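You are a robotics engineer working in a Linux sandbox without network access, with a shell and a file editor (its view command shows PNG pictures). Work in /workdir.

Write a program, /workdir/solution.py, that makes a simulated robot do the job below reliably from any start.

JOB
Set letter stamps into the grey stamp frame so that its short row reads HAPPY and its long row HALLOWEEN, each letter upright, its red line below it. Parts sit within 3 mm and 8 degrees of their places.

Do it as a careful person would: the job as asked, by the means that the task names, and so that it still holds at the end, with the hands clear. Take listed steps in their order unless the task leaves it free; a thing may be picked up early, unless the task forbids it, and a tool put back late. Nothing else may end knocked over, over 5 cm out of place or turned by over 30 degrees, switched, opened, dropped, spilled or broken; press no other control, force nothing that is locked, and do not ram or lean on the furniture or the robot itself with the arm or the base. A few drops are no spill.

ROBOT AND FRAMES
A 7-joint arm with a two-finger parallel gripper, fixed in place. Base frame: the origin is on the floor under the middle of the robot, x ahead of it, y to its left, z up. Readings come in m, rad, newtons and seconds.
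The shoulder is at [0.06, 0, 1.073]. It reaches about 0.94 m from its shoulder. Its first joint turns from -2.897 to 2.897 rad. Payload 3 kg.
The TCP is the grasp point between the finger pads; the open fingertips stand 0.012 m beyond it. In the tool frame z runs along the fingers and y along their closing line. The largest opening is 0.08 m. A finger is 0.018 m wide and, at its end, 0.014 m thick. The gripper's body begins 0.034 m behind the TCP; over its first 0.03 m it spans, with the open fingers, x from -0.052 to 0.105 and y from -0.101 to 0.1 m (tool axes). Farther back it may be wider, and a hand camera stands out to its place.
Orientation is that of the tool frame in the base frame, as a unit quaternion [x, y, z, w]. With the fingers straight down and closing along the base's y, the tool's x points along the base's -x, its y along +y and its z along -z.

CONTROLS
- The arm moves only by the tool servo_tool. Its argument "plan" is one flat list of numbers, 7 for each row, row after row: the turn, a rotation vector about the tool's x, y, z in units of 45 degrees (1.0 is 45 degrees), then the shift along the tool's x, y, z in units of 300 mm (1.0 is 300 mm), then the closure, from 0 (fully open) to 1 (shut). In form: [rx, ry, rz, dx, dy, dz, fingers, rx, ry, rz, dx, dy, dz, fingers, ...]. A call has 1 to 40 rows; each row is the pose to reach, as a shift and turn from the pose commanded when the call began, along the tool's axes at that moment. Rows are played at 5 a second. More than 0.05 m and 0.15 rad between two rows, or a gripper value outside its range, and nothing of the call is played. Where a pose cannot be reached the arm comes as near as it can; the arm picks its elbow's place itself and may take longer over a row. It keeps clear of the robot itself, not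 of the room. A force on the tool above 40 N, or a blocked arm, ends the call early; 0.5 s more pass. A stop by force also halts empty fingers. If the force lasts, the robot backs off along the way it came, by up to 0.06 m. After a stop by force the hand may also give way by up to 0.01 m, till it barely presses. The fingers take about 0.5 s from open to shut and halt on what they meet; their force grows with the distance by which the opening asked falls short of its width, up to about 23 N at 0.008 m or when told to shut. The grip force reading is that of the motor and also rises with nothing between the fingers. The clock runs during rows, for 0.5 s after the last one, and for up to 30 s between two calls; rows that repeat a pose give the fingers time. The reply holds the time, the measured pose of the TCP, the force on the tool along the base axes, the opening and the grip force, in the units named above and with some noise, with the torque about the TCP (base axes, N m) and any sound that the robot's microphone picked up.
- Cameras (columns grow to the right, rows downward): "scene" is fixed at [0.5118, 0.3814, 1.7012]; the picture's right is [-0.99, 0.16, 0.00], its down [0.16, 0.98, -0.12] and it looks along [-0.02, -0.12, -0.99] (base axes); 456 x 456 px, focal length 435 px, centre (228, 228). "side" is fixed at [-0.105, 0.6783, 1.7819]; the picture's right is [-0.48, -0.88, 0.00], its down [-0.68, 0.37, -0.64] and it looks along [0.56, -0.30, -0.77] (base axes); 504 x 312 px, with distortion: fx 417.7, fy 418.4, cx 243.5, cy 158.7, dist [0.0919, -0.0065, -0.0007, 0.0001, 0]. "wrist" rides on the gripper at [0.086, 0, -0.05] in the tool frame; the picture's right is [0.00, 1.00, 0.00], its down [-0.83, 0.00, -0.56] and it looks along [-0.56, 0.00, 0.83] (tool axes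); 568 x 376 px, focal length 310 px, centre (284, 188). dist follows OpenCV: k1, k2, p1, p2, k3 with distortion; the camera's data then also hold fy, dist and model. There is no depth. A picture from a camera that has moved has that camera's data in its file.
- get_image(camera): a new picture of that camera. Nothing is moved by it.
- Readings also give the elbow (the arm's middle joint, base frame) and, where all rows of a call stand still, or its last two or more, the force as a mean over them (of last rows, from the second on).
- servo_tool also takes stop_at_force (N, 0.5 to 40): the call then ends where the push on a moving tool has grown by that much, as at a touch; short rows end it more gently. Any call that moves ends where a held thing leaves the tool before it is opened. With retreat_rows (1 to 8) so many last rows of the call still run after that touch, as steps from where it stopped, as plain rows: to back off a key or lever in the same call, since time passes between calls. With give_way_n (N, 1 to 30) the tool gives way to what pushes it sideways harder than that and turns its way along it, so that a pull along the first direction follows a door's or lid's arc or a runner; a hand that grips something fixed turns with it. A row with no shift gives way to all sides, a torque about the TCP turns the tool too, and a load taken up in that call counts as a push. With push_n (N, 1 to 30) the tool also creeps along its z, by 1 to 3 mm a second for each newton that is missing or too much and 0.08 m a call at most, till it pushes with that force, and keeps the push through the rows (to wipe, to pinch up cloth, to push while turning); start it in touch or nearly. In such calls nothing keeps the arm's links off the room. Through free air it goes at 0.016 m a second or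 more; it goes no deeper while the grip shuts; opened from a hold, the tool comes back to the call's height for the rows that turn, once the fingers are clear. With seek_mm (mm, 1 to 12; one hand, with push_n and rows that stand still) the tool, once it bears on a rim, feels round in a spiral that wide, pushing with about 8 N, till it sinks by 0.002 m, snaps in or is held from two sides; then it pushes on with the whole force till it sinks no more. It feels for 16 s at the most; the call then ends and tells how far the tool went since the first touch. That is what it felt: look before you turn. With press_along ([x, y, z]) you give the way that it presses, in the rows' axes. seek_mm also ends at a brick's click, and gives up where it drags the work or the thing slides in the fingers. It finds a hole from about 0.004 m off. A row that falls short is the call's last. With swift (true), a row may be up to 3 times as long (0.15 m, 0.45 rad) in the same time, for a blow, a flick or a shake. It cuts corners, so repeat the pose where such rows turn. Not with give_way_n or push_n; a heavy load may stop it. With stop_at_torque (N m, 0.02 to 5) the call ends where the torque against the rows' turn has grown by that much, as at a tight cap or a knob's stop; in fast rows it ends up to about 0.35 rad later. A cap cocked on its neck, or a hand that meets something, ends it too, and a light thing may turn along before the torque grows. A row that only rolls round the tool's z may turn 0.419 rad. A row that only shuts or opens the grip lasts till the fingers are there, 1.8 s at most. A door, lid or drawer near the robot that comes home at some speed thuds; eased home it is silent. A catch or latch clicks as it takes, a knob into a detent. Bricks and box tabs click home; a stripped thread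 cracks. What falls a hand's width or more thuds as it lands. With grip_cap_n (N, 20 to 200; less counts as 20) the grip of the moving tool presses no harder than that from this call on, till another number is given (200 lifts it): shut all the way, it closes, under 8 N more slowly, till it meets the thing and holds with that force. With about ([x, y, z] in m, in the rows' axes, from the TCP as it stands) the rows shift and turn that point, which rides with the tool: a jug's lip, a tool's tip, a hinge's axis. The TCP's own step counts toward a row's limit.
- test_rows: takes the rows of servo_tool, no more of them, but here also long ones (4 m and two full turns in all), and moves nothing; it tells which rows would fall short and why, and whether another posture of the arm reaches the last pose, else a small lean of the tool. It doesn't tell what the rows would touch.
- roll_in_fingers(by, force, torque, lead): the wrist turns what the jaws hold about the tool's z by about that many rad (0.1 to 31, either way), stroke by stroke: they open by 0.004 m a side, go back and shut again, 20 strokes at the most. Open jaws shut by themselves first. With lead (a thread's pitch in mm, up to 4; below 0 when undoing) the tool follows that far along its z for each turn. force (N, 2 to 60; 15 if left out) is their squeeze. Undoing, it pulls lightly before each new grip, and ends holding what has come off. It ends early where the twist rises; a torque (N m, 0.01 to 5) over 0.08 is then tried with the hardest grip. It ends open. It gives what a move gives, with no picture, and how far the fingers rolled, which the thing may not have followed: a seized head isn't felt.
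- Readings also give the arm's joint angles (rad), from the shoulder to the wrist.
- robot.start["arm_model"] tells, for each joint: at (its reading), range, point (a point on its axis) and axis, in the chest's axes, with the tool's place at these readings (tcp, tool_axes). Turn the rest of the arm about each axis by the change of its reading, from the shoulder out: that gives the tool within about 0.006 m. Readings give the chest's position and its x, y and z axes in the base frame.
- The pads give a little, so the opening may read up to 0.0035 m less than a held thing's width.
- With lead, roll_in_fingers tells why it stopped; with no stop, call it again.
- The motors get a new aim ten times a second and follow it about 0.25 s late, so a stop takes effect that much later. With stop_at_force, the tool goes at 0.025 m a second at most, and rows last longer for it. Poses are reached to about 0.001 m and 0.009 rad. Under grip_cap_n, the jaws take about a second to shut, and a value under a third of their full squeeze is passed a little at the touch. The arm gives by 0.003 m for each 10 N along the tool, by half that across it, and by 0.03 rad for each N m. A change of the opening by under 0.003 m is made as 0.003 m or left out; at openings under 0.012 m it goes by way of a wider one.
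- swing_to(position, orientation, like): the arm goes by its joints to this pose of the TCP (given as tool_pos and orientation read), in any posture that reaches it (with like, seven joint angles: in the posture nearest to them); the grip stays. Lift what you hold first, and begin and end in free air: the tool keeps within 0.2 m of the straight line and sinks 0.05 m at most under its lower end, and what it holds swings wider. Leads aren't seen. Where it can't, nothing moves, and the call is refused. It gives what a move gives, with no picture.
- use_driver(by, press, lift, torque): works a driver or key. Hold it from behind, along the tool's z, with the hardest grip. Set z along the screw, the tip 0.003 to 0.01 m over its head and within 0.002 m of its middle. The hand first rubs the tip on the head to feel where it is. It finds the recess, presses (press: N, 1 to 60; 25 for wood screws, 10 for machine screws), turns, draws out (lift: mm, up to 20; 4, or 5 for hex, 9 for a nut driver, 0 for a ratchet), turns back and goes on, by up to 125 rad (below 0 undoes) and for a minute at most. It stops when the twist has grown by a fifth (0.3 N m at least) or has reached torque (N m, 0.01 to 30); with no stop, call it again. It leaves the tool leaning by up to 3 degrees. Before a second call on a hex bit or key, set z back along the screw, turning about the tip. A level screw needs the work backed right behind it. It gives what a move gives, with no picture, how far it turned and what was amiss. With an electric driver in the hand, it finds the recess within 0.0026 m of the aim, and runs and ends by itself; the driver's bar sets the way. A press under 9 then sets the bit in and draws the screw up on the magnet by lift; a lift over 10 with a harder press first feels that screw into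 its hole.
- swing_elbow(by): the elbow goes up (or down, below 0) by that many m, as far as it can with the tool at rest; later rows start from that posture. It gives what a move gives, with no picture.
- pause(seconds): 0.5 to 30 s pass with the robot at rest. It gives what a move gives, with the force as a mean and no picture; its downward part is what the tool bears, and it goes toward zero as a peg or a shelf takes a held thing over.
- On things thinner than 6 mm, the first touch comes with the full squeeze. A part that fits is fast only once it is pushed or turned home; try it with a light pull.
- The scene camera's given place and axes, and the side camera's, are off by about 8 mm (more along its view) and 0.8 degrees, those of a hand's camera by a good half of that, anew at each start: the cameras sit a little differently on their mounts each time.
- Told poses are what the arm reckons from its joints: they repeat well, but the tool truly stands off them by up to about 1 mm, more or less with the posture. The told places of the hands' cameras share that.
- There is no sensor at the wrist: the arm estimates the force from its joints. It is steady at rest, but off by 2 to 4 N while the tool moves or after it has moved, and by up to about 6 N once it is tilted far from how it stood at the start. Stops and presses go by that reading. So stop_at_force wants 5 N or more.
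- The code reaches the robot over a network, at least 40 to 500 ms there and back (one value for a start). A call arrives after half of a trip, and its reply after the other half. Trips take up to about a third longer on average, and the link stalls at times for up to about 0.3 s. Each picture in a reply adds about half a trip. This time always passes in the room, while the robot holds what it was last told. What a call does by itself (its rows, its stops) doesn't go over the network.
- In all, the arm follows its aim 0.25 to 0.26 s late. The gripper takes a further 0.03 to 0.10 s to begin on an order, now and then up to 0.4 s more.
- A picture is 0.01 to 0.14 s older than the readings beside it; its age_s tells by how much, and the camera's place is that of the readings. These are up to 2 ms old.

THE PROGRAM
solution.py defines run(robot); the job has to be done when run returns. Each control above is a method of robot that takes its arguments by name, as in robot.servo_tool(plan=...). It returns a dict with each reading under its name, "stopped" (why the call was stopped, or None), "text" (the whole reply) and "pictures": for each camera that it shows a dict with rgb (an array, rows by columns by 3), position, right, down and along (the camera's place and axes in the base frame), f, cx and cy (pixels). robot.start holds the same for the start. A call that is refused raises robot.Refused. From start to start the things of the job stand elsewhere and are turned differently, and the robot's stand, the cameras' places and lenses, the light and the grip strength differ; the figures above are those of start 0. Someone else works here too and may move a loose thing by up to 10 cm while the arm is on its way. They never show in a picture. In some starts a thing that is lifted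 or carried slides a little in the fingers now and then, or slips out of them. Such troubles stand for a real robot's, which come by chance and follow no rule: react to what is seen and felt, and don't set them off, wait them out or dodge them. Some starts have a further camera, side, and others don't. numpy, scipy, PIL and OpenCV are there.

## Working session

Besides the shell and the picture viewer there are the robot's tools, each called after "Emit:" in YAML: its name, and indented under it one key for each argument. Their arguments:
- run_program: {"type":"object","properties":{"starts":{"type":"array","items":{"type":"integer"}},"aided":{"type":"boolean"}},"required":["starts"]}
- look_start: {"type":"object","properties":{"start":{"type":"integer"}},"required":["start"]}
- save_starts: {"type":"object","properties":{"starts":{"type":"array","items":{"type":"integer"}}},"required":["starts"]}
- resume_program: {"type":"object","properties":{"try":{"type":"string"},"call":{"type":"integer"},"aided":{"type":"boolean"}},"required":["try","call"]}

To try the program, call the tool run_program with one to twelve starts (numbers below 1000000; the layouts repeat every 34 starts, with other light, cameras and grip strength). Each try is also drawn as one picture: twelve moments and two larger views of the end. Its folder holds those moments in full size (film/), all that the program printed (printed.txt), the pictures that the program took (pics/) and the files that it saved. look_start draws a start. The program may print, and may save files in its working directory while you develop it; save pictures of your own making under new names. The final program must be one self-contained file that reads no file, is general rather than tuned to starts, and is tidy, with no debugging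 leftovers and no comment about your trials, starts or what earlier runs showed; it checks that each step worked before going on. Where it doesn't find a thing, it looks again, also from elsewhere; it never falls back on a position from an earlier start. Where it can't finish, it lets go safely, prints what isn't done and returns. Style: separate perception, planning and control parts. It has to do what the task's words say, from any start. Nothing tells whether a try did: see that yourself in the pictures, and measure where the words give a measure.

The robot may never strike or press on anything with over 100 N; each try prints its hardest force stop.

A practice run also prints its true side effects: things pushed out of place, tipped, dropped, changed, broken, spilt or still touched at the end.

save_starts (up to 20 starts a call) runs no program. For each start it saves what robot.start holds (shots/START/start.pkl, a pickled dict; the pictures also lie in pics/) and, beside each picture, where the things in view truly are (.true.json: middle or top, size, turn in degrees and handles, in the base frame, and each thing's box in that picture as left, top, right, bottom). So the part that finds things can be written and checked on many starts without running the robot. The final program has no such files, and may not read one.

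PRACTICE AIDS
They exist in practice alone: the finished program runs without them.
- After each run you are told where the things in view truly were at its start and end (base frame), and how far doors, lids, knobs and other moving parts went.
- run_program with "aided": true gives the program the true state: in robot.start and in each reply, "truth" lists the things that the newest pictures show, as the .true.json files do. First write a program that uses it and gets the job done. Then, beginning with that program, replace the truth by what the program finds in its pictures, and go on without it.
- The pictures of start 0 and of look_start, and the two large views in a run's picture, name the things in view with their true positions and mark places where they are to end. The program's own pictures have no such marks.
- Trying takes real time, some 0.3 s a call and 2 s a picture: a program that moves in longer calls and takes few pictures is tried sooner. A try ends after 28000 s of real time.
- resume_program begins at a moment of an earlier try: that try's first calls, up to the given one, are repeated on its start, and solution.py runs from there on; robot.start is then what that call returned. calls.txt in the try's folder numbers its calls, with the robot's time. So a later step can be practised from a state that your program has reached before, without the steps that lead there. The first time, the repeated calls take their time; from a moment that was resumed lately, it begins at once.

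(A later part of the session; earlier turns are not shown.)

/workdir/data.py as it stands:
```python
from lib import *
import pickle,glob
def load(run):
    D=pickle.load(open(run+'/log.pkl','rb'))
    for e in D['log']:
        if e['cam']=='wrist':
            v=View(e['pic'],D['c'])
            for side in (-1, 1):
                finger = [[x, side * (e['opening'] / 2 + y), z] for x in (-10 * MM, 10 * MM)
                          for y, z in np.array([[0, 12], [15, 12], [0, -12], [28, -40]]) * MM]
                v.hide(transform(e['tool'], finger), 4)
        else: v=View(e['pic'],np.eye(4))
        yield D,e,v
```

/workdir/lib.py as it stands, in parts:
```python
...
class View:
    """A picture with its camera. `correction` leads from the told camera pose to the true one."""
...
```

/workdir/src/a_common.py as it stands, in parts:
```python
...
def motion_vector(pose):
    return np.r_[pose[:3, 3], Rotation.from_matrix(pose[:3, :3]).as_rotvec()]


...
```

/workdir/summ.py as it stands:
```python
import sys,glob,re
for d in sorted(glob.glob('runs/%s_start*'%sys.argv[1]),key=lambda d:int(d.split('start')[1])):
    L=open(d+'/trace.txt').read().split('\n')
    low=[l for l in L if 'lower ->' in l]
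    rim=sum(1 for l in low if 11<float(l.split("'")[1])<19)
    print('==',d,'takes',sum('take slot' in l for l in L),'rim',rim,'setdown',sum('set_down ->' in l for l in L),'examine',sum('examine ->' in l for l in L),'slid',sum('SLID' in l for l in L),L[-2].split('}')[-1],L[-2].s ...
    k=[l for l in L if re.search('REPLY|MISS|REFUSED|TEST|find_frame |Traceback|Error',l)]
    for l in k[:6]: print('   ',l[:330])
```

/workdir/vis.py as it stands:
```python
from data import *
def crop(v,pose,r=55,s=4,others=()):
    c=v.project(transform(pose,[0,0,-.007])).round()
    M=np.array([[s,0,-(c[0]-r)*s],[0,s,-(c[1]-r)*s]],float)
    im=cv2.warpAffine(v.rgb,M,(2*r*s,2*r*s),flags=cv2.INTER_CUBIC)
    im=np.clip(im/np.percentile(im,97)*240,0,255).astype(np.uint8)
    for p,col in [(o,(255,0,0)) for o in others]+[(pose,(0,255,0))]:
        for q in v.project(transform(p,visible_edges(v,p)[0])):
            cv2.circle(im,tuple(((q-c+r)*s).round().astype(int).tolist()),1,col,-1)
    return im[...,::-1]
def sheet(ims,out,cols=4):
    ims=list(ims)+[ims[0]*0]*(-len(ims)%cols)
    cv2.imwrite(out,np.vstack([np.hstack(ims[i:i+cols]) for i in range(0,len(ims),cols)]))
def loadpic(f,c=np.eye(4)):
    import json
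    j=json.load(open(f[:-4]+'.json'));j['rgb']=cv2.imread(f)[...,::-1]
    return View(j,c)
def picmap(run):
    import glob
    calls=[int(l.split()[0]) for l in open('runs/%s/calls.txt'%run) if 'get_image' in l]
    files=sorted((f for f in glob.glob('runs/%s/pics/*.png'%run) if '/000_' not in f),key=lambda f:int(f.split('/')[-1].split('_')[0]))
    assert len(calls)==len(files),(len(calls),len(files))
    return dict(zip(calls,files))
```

```bash
cd /workdir && python3 summ.py 014; grep -h SLID runs/014_start*/trace.txt | cut -c1-200
```

```text
== runs/014_start1 takes 20 rim 10 setdown 3 examine 5 slid 12  cpu 50 real 500 368 819s
    23 42s   REFUSED swing_to it found no way there; nothing moved
    265 592s   REPLY stopped in row 7: the held thing left the tool; the commanded pose is now the measured one ['tool_pos: [0.4471, 0.5248, 0.8272]', 'force: [-0.4, 0.0, 2.2]', 'opening: 0.0', 'grip_force: 22.0', "joints allow a turn about the tool's z of: [2.967, -3.84]", 'stopped in row 7: the held thing left the tool; the comman
    265 592s   MISS r0.564 tw83 ln-0 z0.8273 sp240 [-42.2, -82.9, -0.0, 6.1, -5.7, 1066.8] ['stopped in row 7: the held thing left the tool; the commanded pose is now the measured one']
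    325 721s   REPLY stopped in row 10: the held thing left the tool; the commanded pose is now the measured one ['tool_pos: [0.53, 0.3481, 0.8257]', 'force: [-1.5, 1.2, 3.2]', 'opening: 0.0', 'grip_force: 22.3', "joints allow a turn about the tool's z of: [2.094, -4.887]", 'stopped in row 10: the held thing left the tool; the comma
    325 721s   MISS r0.560 tw88 ln0 z0.8273 sp244 [89.4, -21.1, 1.3, 15.5, 2.7, 2247.1] ['stopped in row 10: the held thing left the tool; the commanded pose is now the measured one']
== runs/014_start10 takes 16 rim 12 setdown 2 examine 0 slid 11  cpu 37 real 387 310 556s
== runs/014_start19 takes 17 rim 40 setdown 2 examine 1 slid 37  cpu 53 real 547 413 757s
    108 202s   REPLY stopped in row 12: the held thing left the tool; the commanded pose is now the measured one ['tool_pos: [0.5604, 0.4524, 0.8274]', 'force: [1.2, 0.2, -2.4]', 'opening: 0.0', 'grip_force: 29.7', "joints allow a turn about the tool's z of: [4.189, -2.443]", 'stopped in row 12: the held thing left the tool; the com
    108 202s   MISS r0.674 tw94 ln0 z0.8274 sp130 [-0.0, -0.2, -0.0, -5.6, 3.1, 0.8] ['stopped in row 12: the held thing left the tool; the commanded pose is now the measured one']
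== runs/014_start20 takes 17 rim 4 setdown 2 examine 3 slid 10  cpu 55 real 412 335 633s
== runs/014_start21 takes 18 rim 10 setdown 3 examine 0 slid 17  cpu 38 real 390 321 557s
== runs/014_start26 takes 18 rim 51 setdown 4 examine 1 slid 55  cpu 58 real 636 463 809s
== runs/014_start27 takes 16 rim 5 setdown 0 examine 2 slid 6  cpu 35 real 323 284 477s
    204 331s   REPLY stopped in row 7: the held thing left the tool; the commanded pose is now the measured one ['tool_pos: [0.5135, 0.2822, 0.8276]', 'force: [-0.5, 0.5, 0.6]', 'opening: 0.0', 'grip_force: 27.2', "joints allow a turn about the tool's z of: [4.189, -2.967]", 'stopped in row 7: the held thing left the tool; the comma
    204 331s   MISS r0.594 tw83 ln-0 z0.8263 sp210 [198.6, 71.7, -1.0, -3.5, 1.6, 431.2] ['stopped in row 7: the held thing left the tool; the commanded pose is now the measured one']
== runs/014_start29 takes 17 rim 2 setdown 2 examine 1 slid 7  cpu 36 real 340 295 504s
50 117s   measure -> (['[0.0, 0.0, 0.0] 0.33', '[-0.0, 0.5, 0.0] 0.26', '[1.4, -0.4, -0.3] 0.25'], '[-0.1, 0.0, 6.5] p-0.1', 'SLID', [([0.4, -0.3, 13.5], 0)], '')
90 201s   measure -> (['[0.0, 0.0, 0.0] 0.33', '[-0.0, 0.4, 0.0] 0.25', '[-2.3, 1.5, -1.0] 0.24'], '[-0.2, -0.8, 6.5] p-0.1', 'SLID', [([0.2, -0.2, 13.3], 0)], '')
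121 283s   measure -> (['[0.0, 0.0, 0.0] 0.65', '[-6.6, 3.8, 0.0] 0.54', '[0.8, -4.0, -11.6] 0.47'], '[-6.6, 0.9, 11.9] p-59.9', 'SLID', [([-7.8, -0.2, 11.9], 0)], '')
136 316s   measure -> (['[0.0, 0.0, 0.0] 0.51', '[0.0, -0.7, -0.0] 0.34', '[-1.6, 0.1, -0.3] 0.33'], '[0.1, 0.0, 5.0] p-0.3', 'SLID', [([0.2, 0.0, 12.0], 0)], '')
150 345s   measure -> (['[0.0, 0.0, 0.0] 0.16', '[0.0, -0.3, -0.0] 0.10', '[0.0, -0.3, 0.0] 0.10'], '[-0.2, -0.7, 4.6] p-0.3', 'SLID', [([0.2, -0.3, 12.2], 0)], '')
167 385s   measure -> (['[0.0, 0.0, 0.0] 0.56', '[0.0, -0.7, -0.0] 0.44', '[-8.7, 6.1, 7.4] 0.43'], '[-0.3, 1.1, 5.2] p0.1', 'SLID', [([0.1, -0.4, 12.6], 0)], '')
209 482s   measure -> (['[0.0, 0.0, 0.0] 0.29', '[0.0, -0.5, -0.0] 0.18', '[-1.2, 0.1, -0.6] 0.15'], '[0.3, -0.2, 4.9] p-0.1', 'SLID', [([-0.7, 0.5, 12.0], 0)], '')
224 512s   measure -> (['[0.0, 0.0, 0.0] 0.71', '[-0.0, 2.5, 0.0] 0.23', '[0.1, 2.3, -1.0] 0.22'], '[-0.4, -0.6, 8.4] p-0.1', 'SLID', [([-0.1, 0.4, 16.2], 1)], '')
238 540s   measure -> (['[0.0, 0.0, 0.0] 0.25', '[-0.0, 0.4, 0.0] 0.20', '[-0.3, 0.5, -0.6] 0.19'], '[0.2, -0.7, 6.2] p0.1', 'SLID', [([0.4, 0.6, 13.3], 0)], '')
252 565s   measure -> (['[0.0, 0.0, 0.0] 0.16', '[0.0, -0.3, -0.0] 0.13', '[-0.5, 0.1, 0.3] 0.12'], '[0.5, -0.8, 6.1] p0.1', 'SLID', [([0.1, 0.1, 13.2], 0)], '')
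282 630s   measure -> (['[0.0, 0.0, 0.0] 0.78', '[-0.0, 2.6, 0.0] 0.41', '[0.8, 2.0, -0.6] 0.41'], '[-0.1, 0.3, 9.1] p-0.2', 'SLID', [([-0.0, 0.3, 15.7], 0)], '')
312 691s   measure -> (['[0.0, 0.0, 0.0] 0.15', '[0.0, -0.3, -0.0] 0.12', '[-0.3, -0.1, -0.3] 0.12'], '[0.3, -0.7, 5.6] p-0.3', 'SLID', [([-0.3, 0.7, 12.6], 0)], '')
78 144s   measure -> (['[0.0, 0.0, 0.0] 0.45', '[-0.0, -0.8, -0.0] 0.27', '[-1.3, -0.0, 0.3] 0.26'], '[0.1, -0.6, 4.6] p0.1', 'SLID', [([-0.4, -0.6, 12.5], 0)], '')
108 199s   measure -> (['[0.0, 0.0, 0.0] 0.38', '[0.0, -0.6, -0.0] 0.23', '[-0.8, -0.2, -0.3] 0.22'], '[0.3, -0.6, 5.9] p-0.1', 'SLID', [([-0.2, 0.4, 13.7], 0)], '')
123 223s   measure -> (['[0.0, 0.0, 0.0] 0.12', '[0.6, -0.7, -0.0] 0.05', '[-0.3, -0.3, -0.3] 0.04'], '[0.8, -0.5, 5.4] p-39.9', 'SLID', [([-4.1, -0.0, 11.7], 1)], '')
138 250s   measure -> (['[0.0, 0.0, 0.0] 0.42', '[0.0, -0.5, -0.0] 0.34', '[0.5, -0.9, -0.3] 0.34'], '[0.1, 0.6, 4.9] p-0.2', 'SLID', [([0.4, -0.4, 12.1], 0)], '')
168 303s   measure -> (['[0.0, 0.0, 0.0] 0.32', '[0.0, 0.4, 0.0] 0.25', '[-1.1, 1.2, 0.6] 0.24'], '[-0.2, 0.0, 5.4] p0.1', 'SLID', [([0.6, 0.3, 12.6], 0)], '')
183 331s   measure -> (['[0.0, 0.0, 0.0] 0.43', '[-0.0, -0.7, -0.0] 0.28', '[-0.9, -0.2, 0.3] 0.26'], '[-0.1, -0.7, 5.4] p0.1', 'SLID', [([0.3, -0.2, 12.7], 1)], '')
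197 352s   measure -> (['[0.0, 0.0, 0.0] 0.26', '[-0.0, -0.3, -0.0] 0.21', '[-0.5, -0.0, 0.0] 0.21'], '[0.4, -0.4, 4.8] p0.2', 'SLID', [([0.9, 0.4, 12.6], 0)], '')
263 466s   measure -> (['[0.0, 0.0, 0.0] 0.52', '[0.0, -0.8, -0.0] 0.35', '[-1.0, -0.3, 0.0] 0.35'], '[-0.4, 0.5, 4.9] p-0.2', 'SLID', [([-0.5, -0.1, 12.9], 1)], '')
266 472s   measure -> (['[0.0, 0.0, 0.0] 0.52', '[0.0, -0.7, -0.0] 0.38', '[-1.6, 0.3, 0.3] 0.37'], '[-0.4, 0.5, 5.0] p-0.2', 'SLID', [([-0.9, -0.6, 13.2], 1)], '')
269 479s   measure -> (['[0.0, 0.0, 0.0] 0.42', '[0.0, -0.5, -0.0] 0.33', '[-1.0, 0.1, 0.0] 0.33'], '[-0.4, 0.5, 5.2] p-0.2', 'SLID', [([-1.2, 0.1, 13.7], 1)], '')
298 534s   measure -> (['[0.0, 0.0, 0.0] 0.55', '[-0.0, -0.9, -0.0] 0.40', '[-7.1, 2.4, -2.8] 0.36'], '[-0.1, 0.3, 5.1] p0.1', 'SLID', [([-1.1, -0.0, 12.7], 0)], '')
50 85s   measure -> (['[0.0, 0.0, 0.0] 0.39', '[0.0, -0.6, -0.0] 0.25', '[-3.9, 2.2, 2.8] 0.19'], '[-4.4, -0.2, 7.6] p2.7', 'SLID', [([-0.6, -0.6, 12.5], 0)], '')
53 92s   measure -> (['[0.0, 0.0, 0.0] 0.44', '[-0.0, -0.5, -0.0] 0.33', '[-5.7, 3.5, 4.3] 0.23'], '[-6.1, -0.2, 8.9] p4.3', 'SLID', [([-0.2, -0.6, 12.5], 3)], '')
56 98s   measure -> (['[0.0, 0.0, 0.0] 0.27', '[-0.0, -0.4, -0.0] 0.21', '[-2.2, 1.1, 1.5] 0.18'], '[-0.4, -0.2, 5.0] p-0.1', 'SLID', [([0.1, -0.8, 13.0], 5)], '')
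59 105s   measure -> (['[0.0, 0.0, 0.0] 0.32', '[-0.0, -0.5, -0.0] 0.20', '[-2.1, 0.8, 1.2] 0.18'], '[-0.4, -0.2, 4.9] p-0.1', 'SLID', [([0.0, -0.9, 13.0], 0)], '')
62 111s   measure -> (['[0.0, 0.0, 0.0] 0.31', '[0.0, -0.5, -0.0] 0.22', '[-3.1, 1.7, 2.2] 0.17'], '[-0.4, -0.2, 4.9] p-0.1', 'SLID', [([0.3, -0.2, 12.9], 0)], '')
65 116s   measure -> (['[0.0, 0.0, 0.0] 0.27', '[0.0, -0.3, -0.0] 0.23', '[-3.4, 2.1, 2.4] 0.19'], '[-0.4, -0.2, 5.1] p-0.1', 'SLID', [([0.0, 0.1, 12.6], 0)], '')
79 145s   measure -> (['[0.0, 0.0, 0.0] 0.54', '[-0.0, -0.5, -0.0] 0.48', '[-6.2, 4.5, 6.5] 0.39'], '[-5.6, 0.3, 10.2] p6.4', 'SLID', [([0.3, -0.8, 13.2], 0)], '')
82 152s   measure -> (['[0.0, 0.0, 0.0] 0.52', '[-0.0, -0.2, -0.0] 0.51', '[-6.5, 5.2, 8.0] 0.42'], '[-5.9, 0.3, 11.0] p7.9', 'SLID', [([0.5, 0.1, 13.1], 7)], '')
85 158s   measure -> (['[0.0, 0.0, 0.0] 0.56', '[-0.1, -0.4, -0.0] 0.50', '[-6.4, 4.6, 6.8] 0.41'], '[-5.8, 0.3, 10.3] p6.7', 'SLID', [([1.1, -0.6, 13.4], 8)], '')
88 165s   measure -> (['[0.0, 0.0, 0.0] 0.57', '[-0.1, -0.6, -0.0] 0.49', '[-5.3, 3.7, 6.1] 0.41'], '[0.5, 0.3, 5.1] p-0.1', 'SLID', [([1.0, -0.4, 13.0], 7)], '')
91 171s   measure -> (['[0.0, 0.0, 0.0] 0.51', '[0.0, -0.4, -0.0] 0.46', '[-6.3, 4.8, 7.7] 0.38'], '[-5.7, 0.3, 10.6] p7.6', 'SLID', [([0.6, -0.0, 13.3], 0)], '')
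94 178s   measure -> (['[0.0, 0.0, 0.0] 0.47', '[-0.0, -0.2, -0.0] 0.45', '[-4.8, 3.6, 5.2] 0.38'], '[0.6, 0.3, 5.5] p-0.1', 'SLID', [([0.0, -0.4, 13.3], 8)], '')
141 259s   measure -> (['[0.0, 0.0, 0.0] 0.40', '[-0.0, -0.1, -0.0] 0.39', '[-7.2, 5.6, 7.4] 0.28'], '[-7.2, -0.0, 11.2] p7.5', 'SLID', [([-0.3, -0.2, 13.7], 0)], '')
144 265s   measure -> (['[0.0, 0.0, 0.0] 0.36', '[-0.0, -0.1, -0.0] 0.36', '[-5.6, 4.0, 4.3] 0.27'], '[-5.6, -0.0, 9.7] p4.4', 'SLID', [([-0.3, -0.3, 13.6], 7)], '')
147 272s   measure -> (['[0.0, 0.0, 0.0] 0.36', '[-0.0, -0.3, -0.0] 0.31', '[-4.7, 3.1, 3.7] 0.24'], '[-4.6, -0.0, 8.7] p3.8', 'SLID', [([-0.1, -0.4, 13.4], 4)], '')
150 278s   measure -> (['[0.0, 0.0, 0.0] 0.35', '[-0.0, -0.3, -0.0] 0.31', '[-4.7, 3.1, 4.0] 0.23'], '[-4.6, -0.0, 8.8] p4.1', 'SLID', [([-0.3, -0.4, 13.0], 4)], '')
164 301s   measure -> (['[0.0, 0.0, 0.0] 0.35', '[0.0, 0.0, 0.0] 0.35', '[-5.9, 4.3, 4.9] 0.26'], '[-6.0, -0.0, 10.3] p4.9', 'SLID', [([-0.5, -0.7, 13.1], 0)], '')
167 308s   measure -> (['[0.0, 0.0, 0.0] 0.32', '[-0.0, -0.1, -0.0] 0.32', '[-4.8, 3.4, 4.0] 0.25'], '[-4.9, -0.0, 9.4] p4.0', 'SLID', [([-0.8, -0.3, 13.0], 5)], '')
170 314s   measure -> (['[0.0, 0.0, 0.0] 0.32', '[0.0, 0.0, 0.0] 0.32', '[-4.8, 3.4, 4.0] 0.25'], '[-4.9, -0.0, 9.4] p4.0', 'SLID', [([-0.6, -0.5, 13.2], 4)], '')
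173 320s   measure -> (['[0.0, 0.0, 0.0] 0.38', '[0.0, 0.1, 0.0] 0.38', '[-5.7, 4.4, 5.2] 0.28'], '[-5.8, -0.0, 10.4] p5.2', 'SLID', [([-0.5, -0.4, 12.8], 4)], '')
177 329s   measure -> (['[0.0, 0.0, 0.0] 0.44', '[-0.1, -0.6, -0.0] 0.33', '[-5.2, 3.4, 5.5] 0.24'], '[-5.4, -0.0, 9.4] p5.5', 'SLID', [([-0.8, -0.2, 12.4], 5)], '')
180 335s   measure -> (['[0.0, 0.0, 0.0] 0.38', '[-0.0, -0.1, -0.0] 0.38', '[-5.9, 4.4, 5.5] 0.28'], '[-6.0, -0.0, 10.4] p5.5', 'SLID', [([-0.7, -0.4, 13.1], 6)], '')
183 342s   measure -> (['[0.0, 0.0, 0.0] 0.34', '[-0.0, -0.1, -0.0] 0.33', '[-4.9, 3.6, 4.6] 0.25'], '[-5.0, -0.0, 9.6] p4.6', 'SLID', [([-0.6, -0.4, 12.9], 5)], '')
186 348s   measure -> (['[0.0, 0.0, 0.0] 0.37', '[-0.0, -0.1, -0.0] 0.37', '[-5.7, 4.2, 5.2] 0.28'], '[-5.8, -0.0, 10.2] p5.2', 'SLID', [([-0.6, -0.5, 13.6], 4)], '')
200 371s   measure -> (['[0.0, 0.0, 0.0] 0.39', '[0.0, -0.4, -0.0] 0.31', '[-4.9, 3.1, 3.7] 0.24'], '[-5.0, -0.2, 8.9] p3.6', 'SLID', [([0.5, -0.9, 12.2], 0)], '')
206 385s   measure -> (['[0.0, 0.0, 0.0] 0.30', '[0.0, -0.4, -0.0] 0.23', '[-2.2, 1.2, 1.5] 0.19'], '[-0.1, -0.2, 5.5] p-0.1', 'SLID', [([-0.4, -0.3, 12.3], 0)], '')
275 508s   measure -> (['[0.0, 0.0, 0.0] 0.50', '[0.0, 0.5, 0.0] 0.43', '[-7.0, 5.8, 6.7] 0.40'], '[0.1, 0.7, 6.2] p-0.2', 'SLID', [([0.8, -1.1, 13.3], 0)], '')
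281 521s   measure -> (['[0.0, 0.0, 0.0] 0.51', '[-0.0, 0.4, 0.0] 0.45', '[-9.1, 7.3, 8.6] 0.42'], '[0.1, 0.7, 6.1] p-0.2', 'SLID', [([0.7, -0.8, 12.9], 0)], '')
328 600s   measure -> (['[0.0, 0.0, 0.0] 0.52', '[0.0, -0.6, -0.0] 0.37', '[-1.4, 0.4, 1.2] 0.36'], '[-0.3, 0.3, 5.5] p-0.3', 'SLID', [([0.9, -0.3, 12.6], 0)], '')
334 612s   measure -> (['[0.0, 0.0, 0.0] 0.58', '[-0.0, 1.2, 0.0] 0.38', '[-4.6, 4.5, 4.0] 0.35'], '[-0.3, 0.3, 7.3] p-0.3', 'SLID', [([0.6, -0.7, 14.4], 0)], '')
337 618s   measure -> (['[0.0, 0.0, 0.0] 0.57', '[-0.0, 1.1, 0.0] 0.36', '[-4.7, 4.5, 4.3] 0.34'], '[-0.3, 0.3, 7.2] p-0.3', 'SLID', [([0.3, -0.7, 14.6], 0)], '')
340 624s   measure -> (['[0.0, 0.0, 0.0] 0.61', '[-0.0, 1.2, 0.0] 0.41', '[-4.1, 4.1, 3.7] 0.40'], '[-0.3, 0.3, 7.3] p-0.3', 'SLID', [([0.2, -0.7, 14.2], 0)], '')
343 630s   measure -> (['[0.0, 0.0, 0.0] 0.60', '[-0.0, 1.3, 0.0] 0.37', '[-4.9, 4.9, 4.6] 0.34'], '[-0.3, 0.3, 7.4] p-0.3', 'SLID', [([0.2, -0.7, 14.9], 0)], '')
387 707s   measure -> (['[0.0, 0.0, 0.0] 0.56', '[0.0, -0.3, -0.0] 0.53', '[-10.2, 4.8, -0.4] 0.46'], '[0.4, 0.6, 6.0] p0.1', 'SLID', [([0.2, -0.1, 13.0], 1)], '')
390 713s   measure -> (['[0.0, 0.0, 0.0] 0.65', '[0.0, -0.6, -0.0] 0.55', '[-9.3, 4.0, -0.6] 0.50'], '[0.4, 0.6, 5.7] p0.1', 'SLID', [([0.7, -0.1, 13.2], 1)], '')
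396 725s   measure -> (['[0.0, 0.0, 0.0] 0.53', '[-0.0, -0.4, -0.0] 0.50', '[-6.7, 5.2, 8.2] 0.45'], '[0.4, 0.6, 5.9] p0.1', 'SLID', [([0.4, -0.3, 12.7], 1)], '')
402 738s   measure -> (['[0.0, 0.0, 0.0] 0.63', '[0.0, -0.6, -0.0] 0.53', '[-8.7, 6.3, 8.8] 0.47'], '[0.4, 0.6, 5.7] p0.1', 'SLID', [([0.1, -0.5, 13.6], 0)], '')
82 167s   measure -> (['[0.0, 0.0, 0.0] 0.55', '[0.0, 2.1, 0.0] 0.20', '[-0.5, 2.4, 0.3] 0.19'], '[-0.3, 0.2, 7.9] p0.2', 'SLID', [([-1.8, 0.4, 15.0], 0)], '')
96 189s   measure -> (['[0.0, 0.0, 0.0] 0.31', '[0.0, 0.4, 0.0] 0.23', '[-0.9, 1.0, 0.3] 0.22'], '[-0.4, -0.4, 5.7] p0.0', 'SLID', [([-1.4, 0.9, 12.8], 0)], '')
110 219s   measure -> (['[0.0, 0.0, 0.0] 0.75', '[0.1, 11.6, 0.0] 0.39', '[0.3, 11.6, 0.9] 0.38'], '[-0.3, 0.5, 16.8] p0.4', 'SLID', [([-1.9, 0.4, 23.9], 1)], '')
177 358s   measure -> (['[0.0, 0.0, 0.0] 0.50', '[-12.1, 6.9, 0.0] 0.38', '[-4.7, 3.3, 4.9] 0.37'], '[-11.9, -0.6, 14.8] p-60.0', 'SLID', [([-7.6, -0.3, 12.4], 1)], '')
190 387s   measure -> (['[0.0, 0.0, 0.0] 0.53', '[-7.6, 4.4, 0.0] 0.28', '[-3.6, 2.7, 7.6] 0.22'], '[-4.3, -0.4, 13.9] p-52.4', 'SLID', [([-8.4, 0.8, 14.4], 0)], '')
205 411s   measure -> (['[0.0, 0.0, 0.0] 0.16', '[-0.0, -0.3, -0.0] 0.11', '[-0.7, 0.0, 0.0] 0.11'], '[0.7, -0.5, 4.8] p0.1', 'SLID', [([0.0, 0.9, 12.0], 1)], '')
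222 441s   measure -> (['[0.0, 0.0, 0.0] 0.33', '[0.0, -0.6, -0.0] 0.22', '[-1.2, 0.2, 0.0] 0.21'], '[-0.6, 0.1, 5.9] p0.1', 'SLID', [([-2.4, 0.6, 13.8], 0)], '')
225 447s   measure -> (['[0.0, 0.0, 0.0] 0.26', '[-0.0, -0.5, -0.0] 0.18', '[-1.4, 0.4, 0.0] 0.18'], '[-0.6, 0.1, 6.0] p0.1', 'SLID', [([-2.1, 0.3, 13.6], 0)], '')
253 491s   measure -> (['[0.0, 0.0, 0.0] 0.39', '[0.0, 0.9, 0.0] 0.18', '[-0.4, 1.2, 0.6] 0.18'], '[0.2, -0.4, 6.5] p0.1', 'SLID', [([-0.8, 0.1, 13.5], 0)], '')
310 584s   measure -> (['[0.0, 0.0, 0.0] 0.25', '[0.0, -0.5, -0.0] 0.15', '[-0.2, -0.4, 0.0] 0.15'], '[-0.2, -0.5, 12.4] p-0.4', 'SLID', [([-1.1, 0.6, 19.5], 0)], '')
79 141s   measure -> (['[0.0, 0.0, 0.0] 0.38', '[0.0, -0.7, -0.0] 0.24', '[-2.0, 0.6, 0.3] 0.21'], '[-0.5, -0.0, 5.4] p-0.0', 'SLID', [([-0.8, 0.3, 13.5], 0)], '')
93 168s   measure -> (['[0.0, 0.0, 0.0] 0.40', '[-0.0, -0.8, -0.0] 0.18', '[-1.7, 0.2, 0.0] 0.14'], '[-0.4, 0.3, 4.8] p0.0', 'SLID', [([-1.8, -0.3, 13.0], 0)], '')
96 175s   measure -> (['[0.0, 0.0, 0.0] 0.42', '[0.0, -0.8, -0.0] 0.23', '[-2.2, 0.6, 0.3] 0.18'], '[-2.6, 0.3, 6.1] p0.4', 'SLID', [([-1.6, -0.2, 12.7], 0)], '')
138 242s   measure -> (['[0.0, 0.0, 0.0] 0.31', '[-0.0, -0.3, -0.0] 0.28', '[-3.4, 1.7, -0.3] 0.24'], '[-0.1, -0.5, 5.4] p0.1', 'SLID', [([0.3, 0.3, 13.2], 0)], '')
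168 293s   measure -> (['[0.0, 0.0, 0.0] 0.32', '[0.0, -0.8, -0.0] 0.16', '[-1.3, 0.2, 1.2] 0.13'], '[-0.5, 0.6, 4.6] p-0.2', 'SLID', [([-1.4, -0.2, 12.9], 1)], '')
182 318s   measure -> (['[0.0, 0.0, 0.0] 0.51', '[0.0, -1.3, -0.0] 0.14', '[-1.6, -0.4, 0.0] 0.11'], '[-0.4, 0.5, 4.6] p-0.1', 'SLID', [([-1.1, -0.6, 12.8], 1)], '')
210 362s   measure -> (['[0.0, 0.0, 0.0] 0.24', '[-0.0, -0.4, -0.0] 0.19', '[0.1, -0.5, -0.3] 0.19'], '[0.7, 0.2, 7.2] p0.1', 'SLID', [([0.9, -0.3, 14.4], 0)], '')
255 433s   measure -> (['[0.0, 0.0, 0.0] 0.28', '[-0.0, -0.5, -0.0] 0.18', '[-1.7, 0.6, 0.3] 0.14'], '[0.0, 0.4, 6.7] p0.1', 'SLID', [([-0.4, -0.2, 14.9], 0)], '')
269 461s   measure -> (['[0.0, 0.0, 0.0] 0.56', '[0.0, -0.9, -0.0] 0.42', '[-7.2, 3.0, -2.8] 0.28'], '[-7.3, -0.5, 10.8] p-2.8', 'SLID', [([-0.5, -0.4, 14.9], 0)], '')
272 468s   measure -> (['[0.0, 0.0, 0.0] 0.60', '[0.1, -1.1, -0.0] 0.43', '[-7.4, 3.0, -2.1] 0.33'], '[-7.5, -0.5, 10.9] p-2.2', 'SLID', [([-0.6, -0.4, 13.9], 3)], '')
275 474s   measure -> (['[0.0, 0.0, 0.0] 0.56', '[0.0, -1.0, -0.0] 0.38', '[-6.4, 2.5, -1.9] 0.29'], '[-6.5, -0.5, 10.4] p-1.9', 'SLID', [([-0.5, 0.4, 14.7], 2)], '')
278 480s   measure -> (['[0.0, 0.0, 0.0] 0.62', '[0.0, -1.0, -0.0] 0.45', '[-8.7, 3.8, -2.2] 0.32'], '[-8.8, -0.5, 11.7] p-2.2', 'SLID', [([-0.2, -0.3, 14.9], 2)], '')
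282 489s   measure -> (['[0.0, 0.0, 0.0] 0.47', '[0.0, -0.6, -0.0] 0.39', '[-7.0, 3.2, -2.2] 0.30'], '[-7.1, -0.5, 11.1] p-2.2', 'SLID', [([-0.6, 0.2, 14.6], 2)], '')
285 495s   measure -> (['[0.0, 0.0, 0.0] 0.48', '[0.0, -0.5, -0.0] 0.42', '[-7.7, 3.7, -2.2] 0.31'], '[-7.8, -0.5, 11.5] p-2.2', 'SLID', [([-0.7, -0.3, 14.3], 2)], '')
288 502s   measure -> (['[0.0, 0.0, 0.0] 0.52', '[0.0, -0.7, -0.0] 0.41', '[-7.3, 3.3, -2.2] 0.31'], '[-7.4, -0.5, 11.1] p-2.2', 'SLID', [([-0.4, -0.2, 14.1], 2)], '')
291 508s   measure -> (['[0.0, 0.0, 0.0] 0.56', '[0.0, -0.9, -0.0] 0.40', '[-6.9, 2.7, -2.5] 0.30'], '[-7.0, -0.5, 10.6] p-2.6', 'SLID', [([-0.7, -0.3, 14.3], 2)], '')
295 515s   measure -> (['[0.0, 0.0, 0.0] 0.60', '[0.0, -0.9, -0.0] 0.44', '[-7.9, 3.4, -2.1] 0.31'], '[-8.0, -0.5, 11.3] p-2.1', 'SLID', [([-1.1, 0.0, 14.0], 3)], '')
52 87s   measure -> (['[0.0, 0.0, 0.0] 0.35', '[0.0, 0.7, 0.0] 0.23', '[4.2, -2.0, -1.8] 0.17'], '[3.5, -1.0, 4.0] p-2.0', 'SLID', [([-0.2, -0.1, 11.6], 0)], '')
55 93s   measure -> (['[0.0, 0.0, 0.0] 0.26', '[-0.0, 0.7, 0.0] 0.15', '[2.6, -0.9, -0.6] 0.11'], '[1.9, -1.0, 5.0] p-0.8', 'SLID', [([-0.4, -0.4, 11.1], 2)], '')
72 127s   measure -> (['[0.0, 0.0, 0.0] 0.44', '[-0.0, 0.6, 0.0] 0.35', '[-2.8, 3.0, 4.6] 0.28'], '[-0.6, 0.6, 6.3] p-0.1', 'SLID', [([-2.1, -0.1, 10.8], 0)], '')
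75 133s   measure -> (['[0.0, 0.0, 0.0] 0.47', '[-0.0, 0.8, 0.0] 0.34', '[-2.7, 3.0, 4.3] 0.28'], '[-0.6, 0.6, 6.5] p-0.1', 'SLID', [([-1.9, -0.1, 10.8], 0)], '')
78 139s   measure -> (['[0.0, 0.0, 0.0] 0.34', '[-0.0, 0.5, 0.0] 0.28', '[-2.0, 2.1, 3.4] 0.23'], '[-0.6, 0.6, 6.2] p-0.1', 'SLID', [([-2.7, -0.2, 10.7], 0)], '')
81 145s   measure -> (['[0.0, 0.0, 0.0] 0.34', '[-0.0, 0.6, 0.0] 0.24', '[-1.5, 1.9, 3.1] 0.20'], '[-0.6, 0.6, 6.3] p-0.1', 'SLID', [([-2.5, 0.8, 11.4], 0)], '')
84 151s   measure -> (['[0.0, 0.0, 0.0] 0.44', '[0.0, 0.7, 0.0] 0.33', '[-2.6, 2.9, 4.3] 0.27'], '[-0.6, 0.6, 6.4] p-0.1', 'SLID', [([-2.1, 0.6, 11.5], 0)], '')
98 172s   measure -> (['[0.0, 0.0, 0.0] 0.25', '[-0.0, 0.4, 0.0] 0.18', '[0.8, 0.0, 0.0] 0.17'], '[0.2, -0.3, 6.2] p-0.2', 'SLID', [([-1.6, 0.2, 11.1], 0)], '')
112 194s   measure -> (['[0.0, 0.0, 0.0] 0.34', '[-0.0, 0.1, 0.0] 0.34', '[-3.8, 2.4, 1.2] 0.26'], '[-3.0, 0.6, 8.2] p-13.7', 'SLID', [([-2.6, 0.6, 10.1], 1)], '')
115 200s   measure -> (['[0.0, 0.0, 0.0] 0.39', '[-0.0, 0.2, 0.0] 0.38', '[-5.1, 3.5, 2.4] 0.28'], '[-4.3, 0.6, 9.3] p-12.5', 'SLID', [([-2.8, -0.4, 11.0], 1)], '')
118 206s   measure -> (['[0.0, 0.0, 0.0] 0.39', '[0.1, -0.5, -0.0] 0.32', '[-3.8, 1.9, 1.5] 0.22'], '[-3.0, 0.6, 7.7] p-13.4', 'SLID', [([-2.5, 0.2, 10.1], 2)], '')
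121 212s   measure -> (['[0.0, 0.0, 0.0] 0.38', '[0.0, -0.1, -0.0] 0.38', '[-5.2, 3.4, 2.4] 0.27'], '[-4.4, 0.6, 9.1] p-12.5', 'SLID', [([-2.8, 0.3, 10.5], 1)], '')
125 221s   measure -> (['[0.0, 0.0, 0.0] 0.22', '[0.1, -0.3, -0.0] 0.18', '[-1.5, 0.7, 0.9] 0.15'], '[0.9, 0.6, 5.5] p-14.9', 'SLID', [([-2.5, 0.3, 9.9], 3)], '')
128 227s   measure -> (['[0.0, 0.0, 0.0] 0.37', '[-0.1, 0.3, 0.0] 0.35', '[-4.4, 3.1, 2.1] 0.28'], '[-3.5, 0.6, 8.9] p-12.8', 'SLID', [([-2.5, 0.7, 11.1], 0)], '')
131 233s   measure -> (['[0.0, 0.0, 0.0] 0.37', '[0.1, -0.4, -0.0] 0.33', '[-4.1, 2.3, 1.8] 0.24'], '[-3.3, 0.6, 8.1] p-13.1', 'SLID', [([-2.3, 0.1, 10.3], 2)], '')
134 240s   measure -> (['[0.0, 0.0, 0.0] 0.33', '[-0.0, 0.0, 0.0] 0.33', '[-4.0, 2.5, 1.5] 0.24'], '[-3.2, 0.6, 8.2] p-13.4', 'SLID', [([-2.6, 0.3, 10.5], 1)], '')
163 283s   measure -> (['[0.0, 0.0, 0.0] 0.30', '[-0.0, -0.2, -0.0] 0.28', '[-3.6, 2.1, 2.5] 0.20'], '[-3.0, 0.3, 8.7] p2.6', 'SLID', [([-0.4, 0.4, 12.1], 0)], '')
166 289s   measure -> (['[0.0, 0.0, 0.0] 0.19', '[-0.0, -0.2, -0.0] 0.17', '[-0.5, 0.5, 2.8] 0.14'], '[0.6, 0.3, 6.5] p0.1', 'SLID', [([-0.8, 0.1, 10.9], 2)], '')
196 335s   measure -> (['[0.0, 0.0, 0.0] 0.42', '[-0.0, 0.5, 0.0] 0.37', '[-4.7, 3.8, 4.3] 0.27'], '[-5.2, 1.0, 10.1] p4.2', 'SLID', [([-1.0, 0.1, 11.2], 0)], '')
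199 341s   measure -> (['[0.0, 0.0, 0.0] 0.37', '[0.0, 0.1, 0.0] 0.36', '[-4.5, 3.5, 4.3] 0.28'], '[-5.1, 1.0, 9.7] p4.3', 'SLID', [([-1.1, -0.3, 10.7], 4)], '')
202 347s   measure -> (['[0.0, 0.0, 0.0] 0.38', '[0.0, 0.1, 0.0] 0.38', '[-4.8, 3.8, 4.6] 0.28'], '[-5.4, 1.0, 10.0] p4.6', 'SLID', [([-0.7, 0.5, 10.6], 4)], '')
205 354s   measure -> (['[0.0, 0.0, 0.0] 0.36', '[0.0, 0.1, 0.0] 0.36', '[-4.6, 3.5, 4.3] 0.27'], '[-5.1, 1.0, 9.7] p4.2', 'SLID', [([-0.8, -0.4, 10.3], 4)], '')
208 360s   measure -> (['[0.0, 0.0, 0.0] 0.41', '[0.0, 0.4, 0.0] 0.37', '[-4.6, 3.8, 4.3] 0.28'], '[-5.2, 1.0, 10.1] p4.2', 'SLID', [([-1.0, -0.1, 10.8], 4)], '')
211 366s   measure -> (['[0.0, 0.0, 0.0] 0.39', '[0.0, 0.0, 0.0] 0.39', '[-5.0, 3.7, 4.6] 0.29'], '[-5.5, 1.0, 9.9] p4.6', 'SLID', [([-0.1, 0.1, 10.6], 4)], '')
214 372s   measure -> (['[0.0, 0.0, 0.0] 0.37', '[0.0, 0.0, 0.0] 0.37', '[-4.8, 3.6, 4.3] 0.27'], '[-5.4, 1.0, 9.8] p4.2', 'SLID', [([-0.6, 0.0, 10.4], 5)], '')
217 378s   measure -> (['[0.0, 0.0, 0.0] 0.38', '[0.0, 0.1, 0.0] 0.37', '[-4.8, 3.7, 4.3] 0.28'], '[-5.3, 1.0, 9.9] p4.2', 'SLID', [([-0.7, 0.2, 10.9], 4)], '')
221 385s   measure -> (['[0.0, 0.0, 0.0] 0.40', '[0.0, 0.4, 0.0] 0.37', '[-4.3, 3.5, 4.3] 0.27'], '[-4.9, 1.0, 9.8] p4.2', 'SLID', [([-1.1, 0.2, 11.1], 4)], '')
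250 430s   measure -> (['[0.0, 0.0, 0.0] 0.35', '[-0.0, -0.5, -0.0] 0.29', '[-3.3, 1.9, 3.1] 0.22'], '[-2.7, 1.0, 8.3] p3.2', 'SLID', [([-0.1, 0.0, 11.2], 0)], '')
253 437s   measure -> (['[0.0, 0.0, 0.0] 0.45', '[-0.0, -0.6, -0.0] 0.36', '[-5.0, 3.0, 3.7] 0.28'], '[-4.4, 1.0, 9.4] p3.8', 'SLID', [([-0.4, -0.1, 11.2], 3)], '')
256 443s   measure -> (['[0.0, 0.0, 0.0] 0.43', '[-0.0, -0.5, -0.0] 0.38', '[-5.5, 3.6, 4.3] 0.30'], '[-4.9, 1.0, 10.0] p4.4', 'SLID', [([0.2, 0.1, 11.1], 4)], '')
259 450s   measure -> (['[0.0, 0.0, 0.0] 0.33', '[-0.0, -0.2, -0.0] 0.32', '[-3.4, 2.3, 3.4] 0.24'], '[-2.8, 1.0, 8.7] p3.5', 'SLID', [([-0.1, 0.5, 11.3], 5)], '')
262 456s   measure -> (['[0.0, 0.0, 0.0] 0.39', '[-0.0, -0.4, -0.0] 0.35', '[-4.5, 2.8, 3.7] 0.26'], '[-3.9, 1.0, 9.2] p3.8', 'SLID', [([0.1, 0.5, 11.0], 4)], '')
265 462s   measure -> (['[0.0, 0.0, 0.0] 0.36', '[-0.0, -0.2, -0.0] 0.34', '[-4.2, 2.8, 3.4] 0.26'], '[-3.5, 1.0, 9.2] p3.5', 'SLID', [([-0.5, -0.3, 10.6], 4)], '')
268 468s   measure -> (['[0.0, 0.0, 0.0] 0.40', '[-0.0, -0.4, -0.0] 0.36', '[-4.7, 3.0, 3.4] 0.28'], '[-4.0, 1.0, 9.4] p3.5', 'SLID', [([-0.1, -0.3, 11.1], 3)], '')
271 474s   measure -> (['[0.0, 0.0, 0.0] 0.36', '[-0.0, -0.2, -0.0] 0.34', '[-4.2, 2.8, 3.1] 0.26'], '[-3.6, 1.0, 9.2] p3.2', 'SLID', [([-0.4, -0.4, 11.4], 4)], '')
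300 518s   measure -> (['[0.0, 0.0, 0.0] 0.33', '[-0.0, 0.2, 0.0] 0.33', '[-3.4, 1.2, -3.4] 0.26'], '[-4.2, -0.1, 6.2] p-3.4', 'SLID', [([-1.6, 0.1, 9.5], 1)], '')
306 530s   measure -> (['[0.0, 0.0, 0.0] 0.29', '[0.0, 0.3, 0.0] 0.26', '[-2.3, 0.8, -3.4] 0.23'], '[-0.8, -0.1, 5.4] p0.0', 'SLID', [([-2.2, -0.0, 9.8], 1)], '')
309 536s   measure -> (['[0.0, 0.0, 0.0] 0.31', '[0.0, 0.0, 0.0] 0.31', '[-3.8, 1.1, -3.7] 0.25'], '[-4.6, -0.1, 6.1] p-3.7', 'SLID', [([-1.7, 0.5, 9.6], 1)], '')
330 570s   measure -> (['[0.0, 0.0, 0.0] 0.19', '[0.0, 0.3, 0.0] 0.16', '[-1.8, 1.5, 1.3] 0.13'], '[-0.6, 0.2, 7.5] p-0.1', 'SLID', [([-1.8, 0.3, 13.0], 1)], '')
339 588s   measure -> (['[0.0, 0.0, 0.0] 0.17', '[0.0, 0.2, 0.0] 0.15', '[-1.7, 1.3, 0.9] 0.13'], '[-0.6, 0.2, 7.4] p-0.1', 'SLID', [([-2.0, -0.1, 12.0], 1)], '')
345 600s   measure -> (['[0.0, 0.0, 0.0] 0.24', '[0.0, -0.1, -0.0] 0.24', '[-3.2, 2.2, 2.8] 0.18'], '[-3.9, 0.2, 9.4] p2.7', 'SLID', [([-2.3, 0.1, 12.5], 1)], '')
348 606s   measure -> (['[0.0, 0.0, 0.0] 0.18', '[0.0, 0.2, 0.0] 0.15', '[-1.3, 1.1, 0.6] 0.13'], '[-0.6, 0.2, 7.4] p-0.1', 'SLID', [([-1.7, -0.0, 12.3], 3)], '')
351 612s   measure -> (['[0.0, 0.0, 0.0] 0.23', '[-0.0, 0.4, 0.0] 0.19', '[-2.3, 2.0, 1.6] 0.15'], '[-3.0, 0.2, 9.2] p1.5', 'SLID', [([-2.2, -0.5, 12.8], 1)], '')
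355 619s   measure -> (['[0.0, 0.0, 0.0] 0.22', '[0.0, 0.3, 0.0] 0.18', '[-2.0, 1.7, 1.5] 0.14'], '[-0.6, 0.2, 7.5] p-0.1', 'SLID', [([-2.5, -0.1, 12.1], 2)], '')
398 689s   measure -> (['[0.0, 0.0, 0.0] 0.25', '[0.0, 0.5, 0.0] 0.16', '[-0.7, 0.9, 0.6] 0.15'], '[0.2, 0.3, 5.8] p-0.1', 'SLID', [([0.7, 0.4, 10.7], 0)], '')
412 716s   measure -> (['[0.0, 0.0, 0.0] 0.52', '[0.0, 1.2, 0.0] 0.29', '[-4.4, 3.0, -2.1] 0.25'], '[0.2, 0.4, 7.4] p0.2', 'SLID', [([1.2, 0.6, 11.2], 0)], '')
415 722s   measure -> (['[0.0, 0.0, 0.0] 0.46', '[0.0, 0.9, 0.0] 0.28', '[-3.3, 2.2, -1.9] 0.24'], '[0.2, 0.4, 7.1] p0.2', 'SLID', [([0.9, -0.2, 11.1], 0)], '')
418 729s   measure -> (['[0.0, 0.0, 0.0] 0.50', '[0.0, 0.9, 0.0] 0.33', '[-4.9, 3.1, -1.8] 0.25'], '[-4.7, 0.4, 9.2] p-1.6', 'SLID', [([1.3, -0.2, 10.7], 1)], '')
421 735s   measure -> (['[0.0, 0.0, 0.0] 0.50', '[-0.0, 1.1, 0.0] 0.31', '[-4.6, 3.0, -2.4] 0.24'], '[-4.4, 0.4, 9.2] p-2.2', 'SLID', [([0.6, -0.0, 10.9], 2)], '')
424 742s   measure -> (['[0.0, 0.0, 0.0] 0.51', '[-0.0, 1.1, 0.0] 0.34', '[-5.0, 3.1, -2.5] 0.25'], '[-4.8, 0.4, 9.3] p-2.3', 'SLID', [([0.6, 0.1, 11.0], 2)], '')
427 748s   measure -> (['[0.0, 0.0, 0.0] 0.49', '[-0.0, 1.0, 0.0] 0.31', '[-4.4, 2.8, -2.7] 0.24'], '[-4.2, 0.4, 8.9] p-2.5', 'SLID', [([1.5, 0.4, 11.4], 2)], '')
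430 754s   measure -> (['[0.0, 0.0, 0.0] 0.44', '[-0.0, 0.8, 0.0] 0.32', '[-4.4, 2.5, -2.5] 0.25'], '[-4.2, 0.4, 8.7] p-2.2', 'SLID', [([1.5, -0.1, 10.7], 2)], '')
433 760s   measure -> (['[0.0, 0.0, 0.0] 0.45', '[-0.0, 0.7, 0.0] 0.35', '[-5.3, 3.0, -2.2] 0.25'], '[-5.1, 0.4, 9.2] p-2.0', 'SLID', [([1.3, 0.1, 10.7], 2)], '')
437 767s   measure -> (['[0.0, 0.0, 0.0] 0.59', '[-0.1, 1.5, 0.0] 0.34', '[-4.7, 3.4, -2.5] 0.26'], '[-4.5, 0.4, 9.5] p-2.3', 'SLID', [([1.1, 0.1, 11.0], 2)], '')
452 790s   measure -> (['[0.0, 0.0, 0.0] 0.24', '[0.0, -0.6, -0.0] 0.12', '[0.9, -1.3, -0.9] 0.12'], '[0.5, -0.5, 4.6] p-0.1', 'SLID', [([-0.8, 0.3, 10.6], 0)], '')
50 88s   measure -> (['[0.0, 0.0, 0.0] 0.27', '[-0.0, 0.4, 0.0] 0.23', '[1.3, -0.4, 0.6] 0.21'], '[-0.2, -0.7, 5.9] p-0.2', 'SLID', [([0.9, 0.0, 12.0], 0)], '')
78 129s   measure -> (['[0.0, 0.0, 0.0] 0.30', '[0.0, 0.4, 0.0] 0.24', '[-0.7, 0.8, 0.0] 0.23'], '[0.1, -1.1, 8.0] p0.2', 'SLID', [([0.9, -0.4, 15.1], 0)], '')
147 241s   measure -> (['[0.0, 0.0, 0.0] 0.36', '[-0.0, 0.6, 0.0] 0.28', '[1.4, -0.2, 0.6] 0.27'], '[-0.1, -0.4, 5.8] p-0.2', 'SLID', [([0.6, -0.2, 11.9], 0)], '')
161 263s   measure -> (['[0.0, 0.0, 0.0] 0.32', '[-0.0, 0.5, 0.0] 0.26', '[-0.0, 0.4, -0.7] 0.26'], '[-0.5, -1.0, 7.7] p-0.1', 'SLID', [([0.1, 0.3, 13.5], 1)], '')
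191 312s   measure -> (['[0.0, 0.0, 0.0] 0.48', '[0.0, 1.4, 0.0] 0.28', '[0.2, 1.3, 0.3] 0.27'], '[0.2, -0.5, 7.2] p0.1', 'SLID', [([0.3, -0.2, 15.1], 0)], '')
244 400s   measure -> (['[0.0, 0.0, 0.0] 0.22', '[-0.0, 0.4, 0.0] 0.17', '[-0.0, 0.4, 0.3] 0.16'], '[-0.3, -1.2, 13.5] p-0.3', 'SLID', [([-0.3, -0.4, 20.3], 1)], '')
64 113s   measure -> (['[0.0, 0.0, 0.0] 0.33', '[-0.0, -0.6, -0.0] 0.19', '[-0.7, -0.2, 0.6] 0.19'], '[-0.6, 0.4, 5.7] p0.0', 'SLID', [([-1.7, -0.0, 13.5], 0)], '')
78 137s   measure -> (['[0.0, 0.0, 0.0] 0.56', '[-0.0, 0.8, 0.0] 0.45', '[-1.7, 1.9, 0.7] 0.44'], '[-0.5, -0.5, 6.6] p-0.1', 'SLID', [([0.0, 0.5, 13.6], 1)], '')
120 202s   measure -> (['[0.0, 0.0, 0.0] 0.19', '[-1.0, 1.2, 0.0] 0.13', '[-0.3, 0.9, 0.8] 0.12'], '[0.4, 1.0, 14.8] p-39.7', 'SLID', [([-2.9, -0.1, 19.7], 0)], '')
181 307s   measure -> (['[0.0, 0.0, 0.0] 0.31', '[0.0, -0.5, -0.0] 0.20', '[-1.0, 0.2, 0.6] 0.19'], '[0.4, 0.6, 5.1] p-0.2', 'SLID', [([0.1, 0.3, 12.1], 0)], '')
256 431s   measure -> (['[0.0, 0.0, 0.0] 0.27', '[0.0, -0.3, -0.0] 0.21', '[-1.2, 0.5, 0.0] 0.20'], '[0.2, 1.2, 6.0] p-0.1', 'SLID', [([-0.5, 0.4, 13.0], 0)], '')
270 456s   measure -> (['[0.0, 0.0, 0.0] 0.57', '[-0.3, 0.9, 0.0] 0.43', '[0.3, 0.5, 0.0] 0.42'], '[-0.2, -0.6, 6.4] p-20.1', 'SLID', [([-1.9, 0.4, 12.3], 0)], '')
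284 484s   measure -> (['[0.0, 0.0, 0.0] 0.42', '[-0.0, -0.2, -0.0] 0.41', '[-6.4, 3.0, -3.1] 0.34'], '[0.1, -0.2, 5.2] p0.1', 'SLID', [([-0.9, -0.1, 12.7], 0)], '')
```

```bash
cd /workdir && cat >> vis.py <<'E'
def holdview(d):
    v=View.__new__(View); v.rgb=d['rgb'].astype(np.float32); v.told=d['told']; v.correction=d['c']; v.lens=d['lens']
    v.clear=np.zeros(v.rgb.shape[:2],np.float32); v.clear[2:-2,2:-2]=1; return v
def holdpairs(run):
    for f in sorted(glob.glob('runs/%s/hold_*.pkl'%run)):
        d=pickle.load(open(f,'rb')); d['n']=int(f[-7:-4])
        if d['kind']=='ref': ref=d;k=0
        else: yield ref,d,k; k+=1
E
python3 - <<'E'
from vis import *
ims=[]
for run,n in (('014_start19',141),('014_start21',182),('014_start1',121)):
    r,c,k=[p for p in holdpairs(run) if p[1]['n']==n][0]
    for d in (r,c):
        ims.append(cv2.resize(d['rgb'][250:376,184:384,::-1],None,fx=2.6,fy=2.6,interpolation=cv2.INTER_CUBIC))
    e=[norm(holdview(d).edge_field,axis=2)[250:376,184:384] for d in (r,c)]
    ims.append(cv2.resize((np.dstack([e[1],e[1],e[0]])**2*255).astype(np.uint8),None,fx=2.6,fy=2.6,interpolation=cv2.INTER_CUBIC))
    print([np.round(motion_vector(inv(inv(r['tool'])@r['told'])@inv(c['tool'])@c['told'])*1000,2)])
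sheet(ims,'v/pairs.png',3)
E
```

```text
[array([-1.12,  0.3 ,  0.6 , -1.09, -0.76, -0.49])]
[array([-0.02,  1.5 ,  0.64, -0.52, -0.07,  1.82])]
[array([-1.55,  0.96,  0.11, -2.28,  0.83,  1.5 ])]
```

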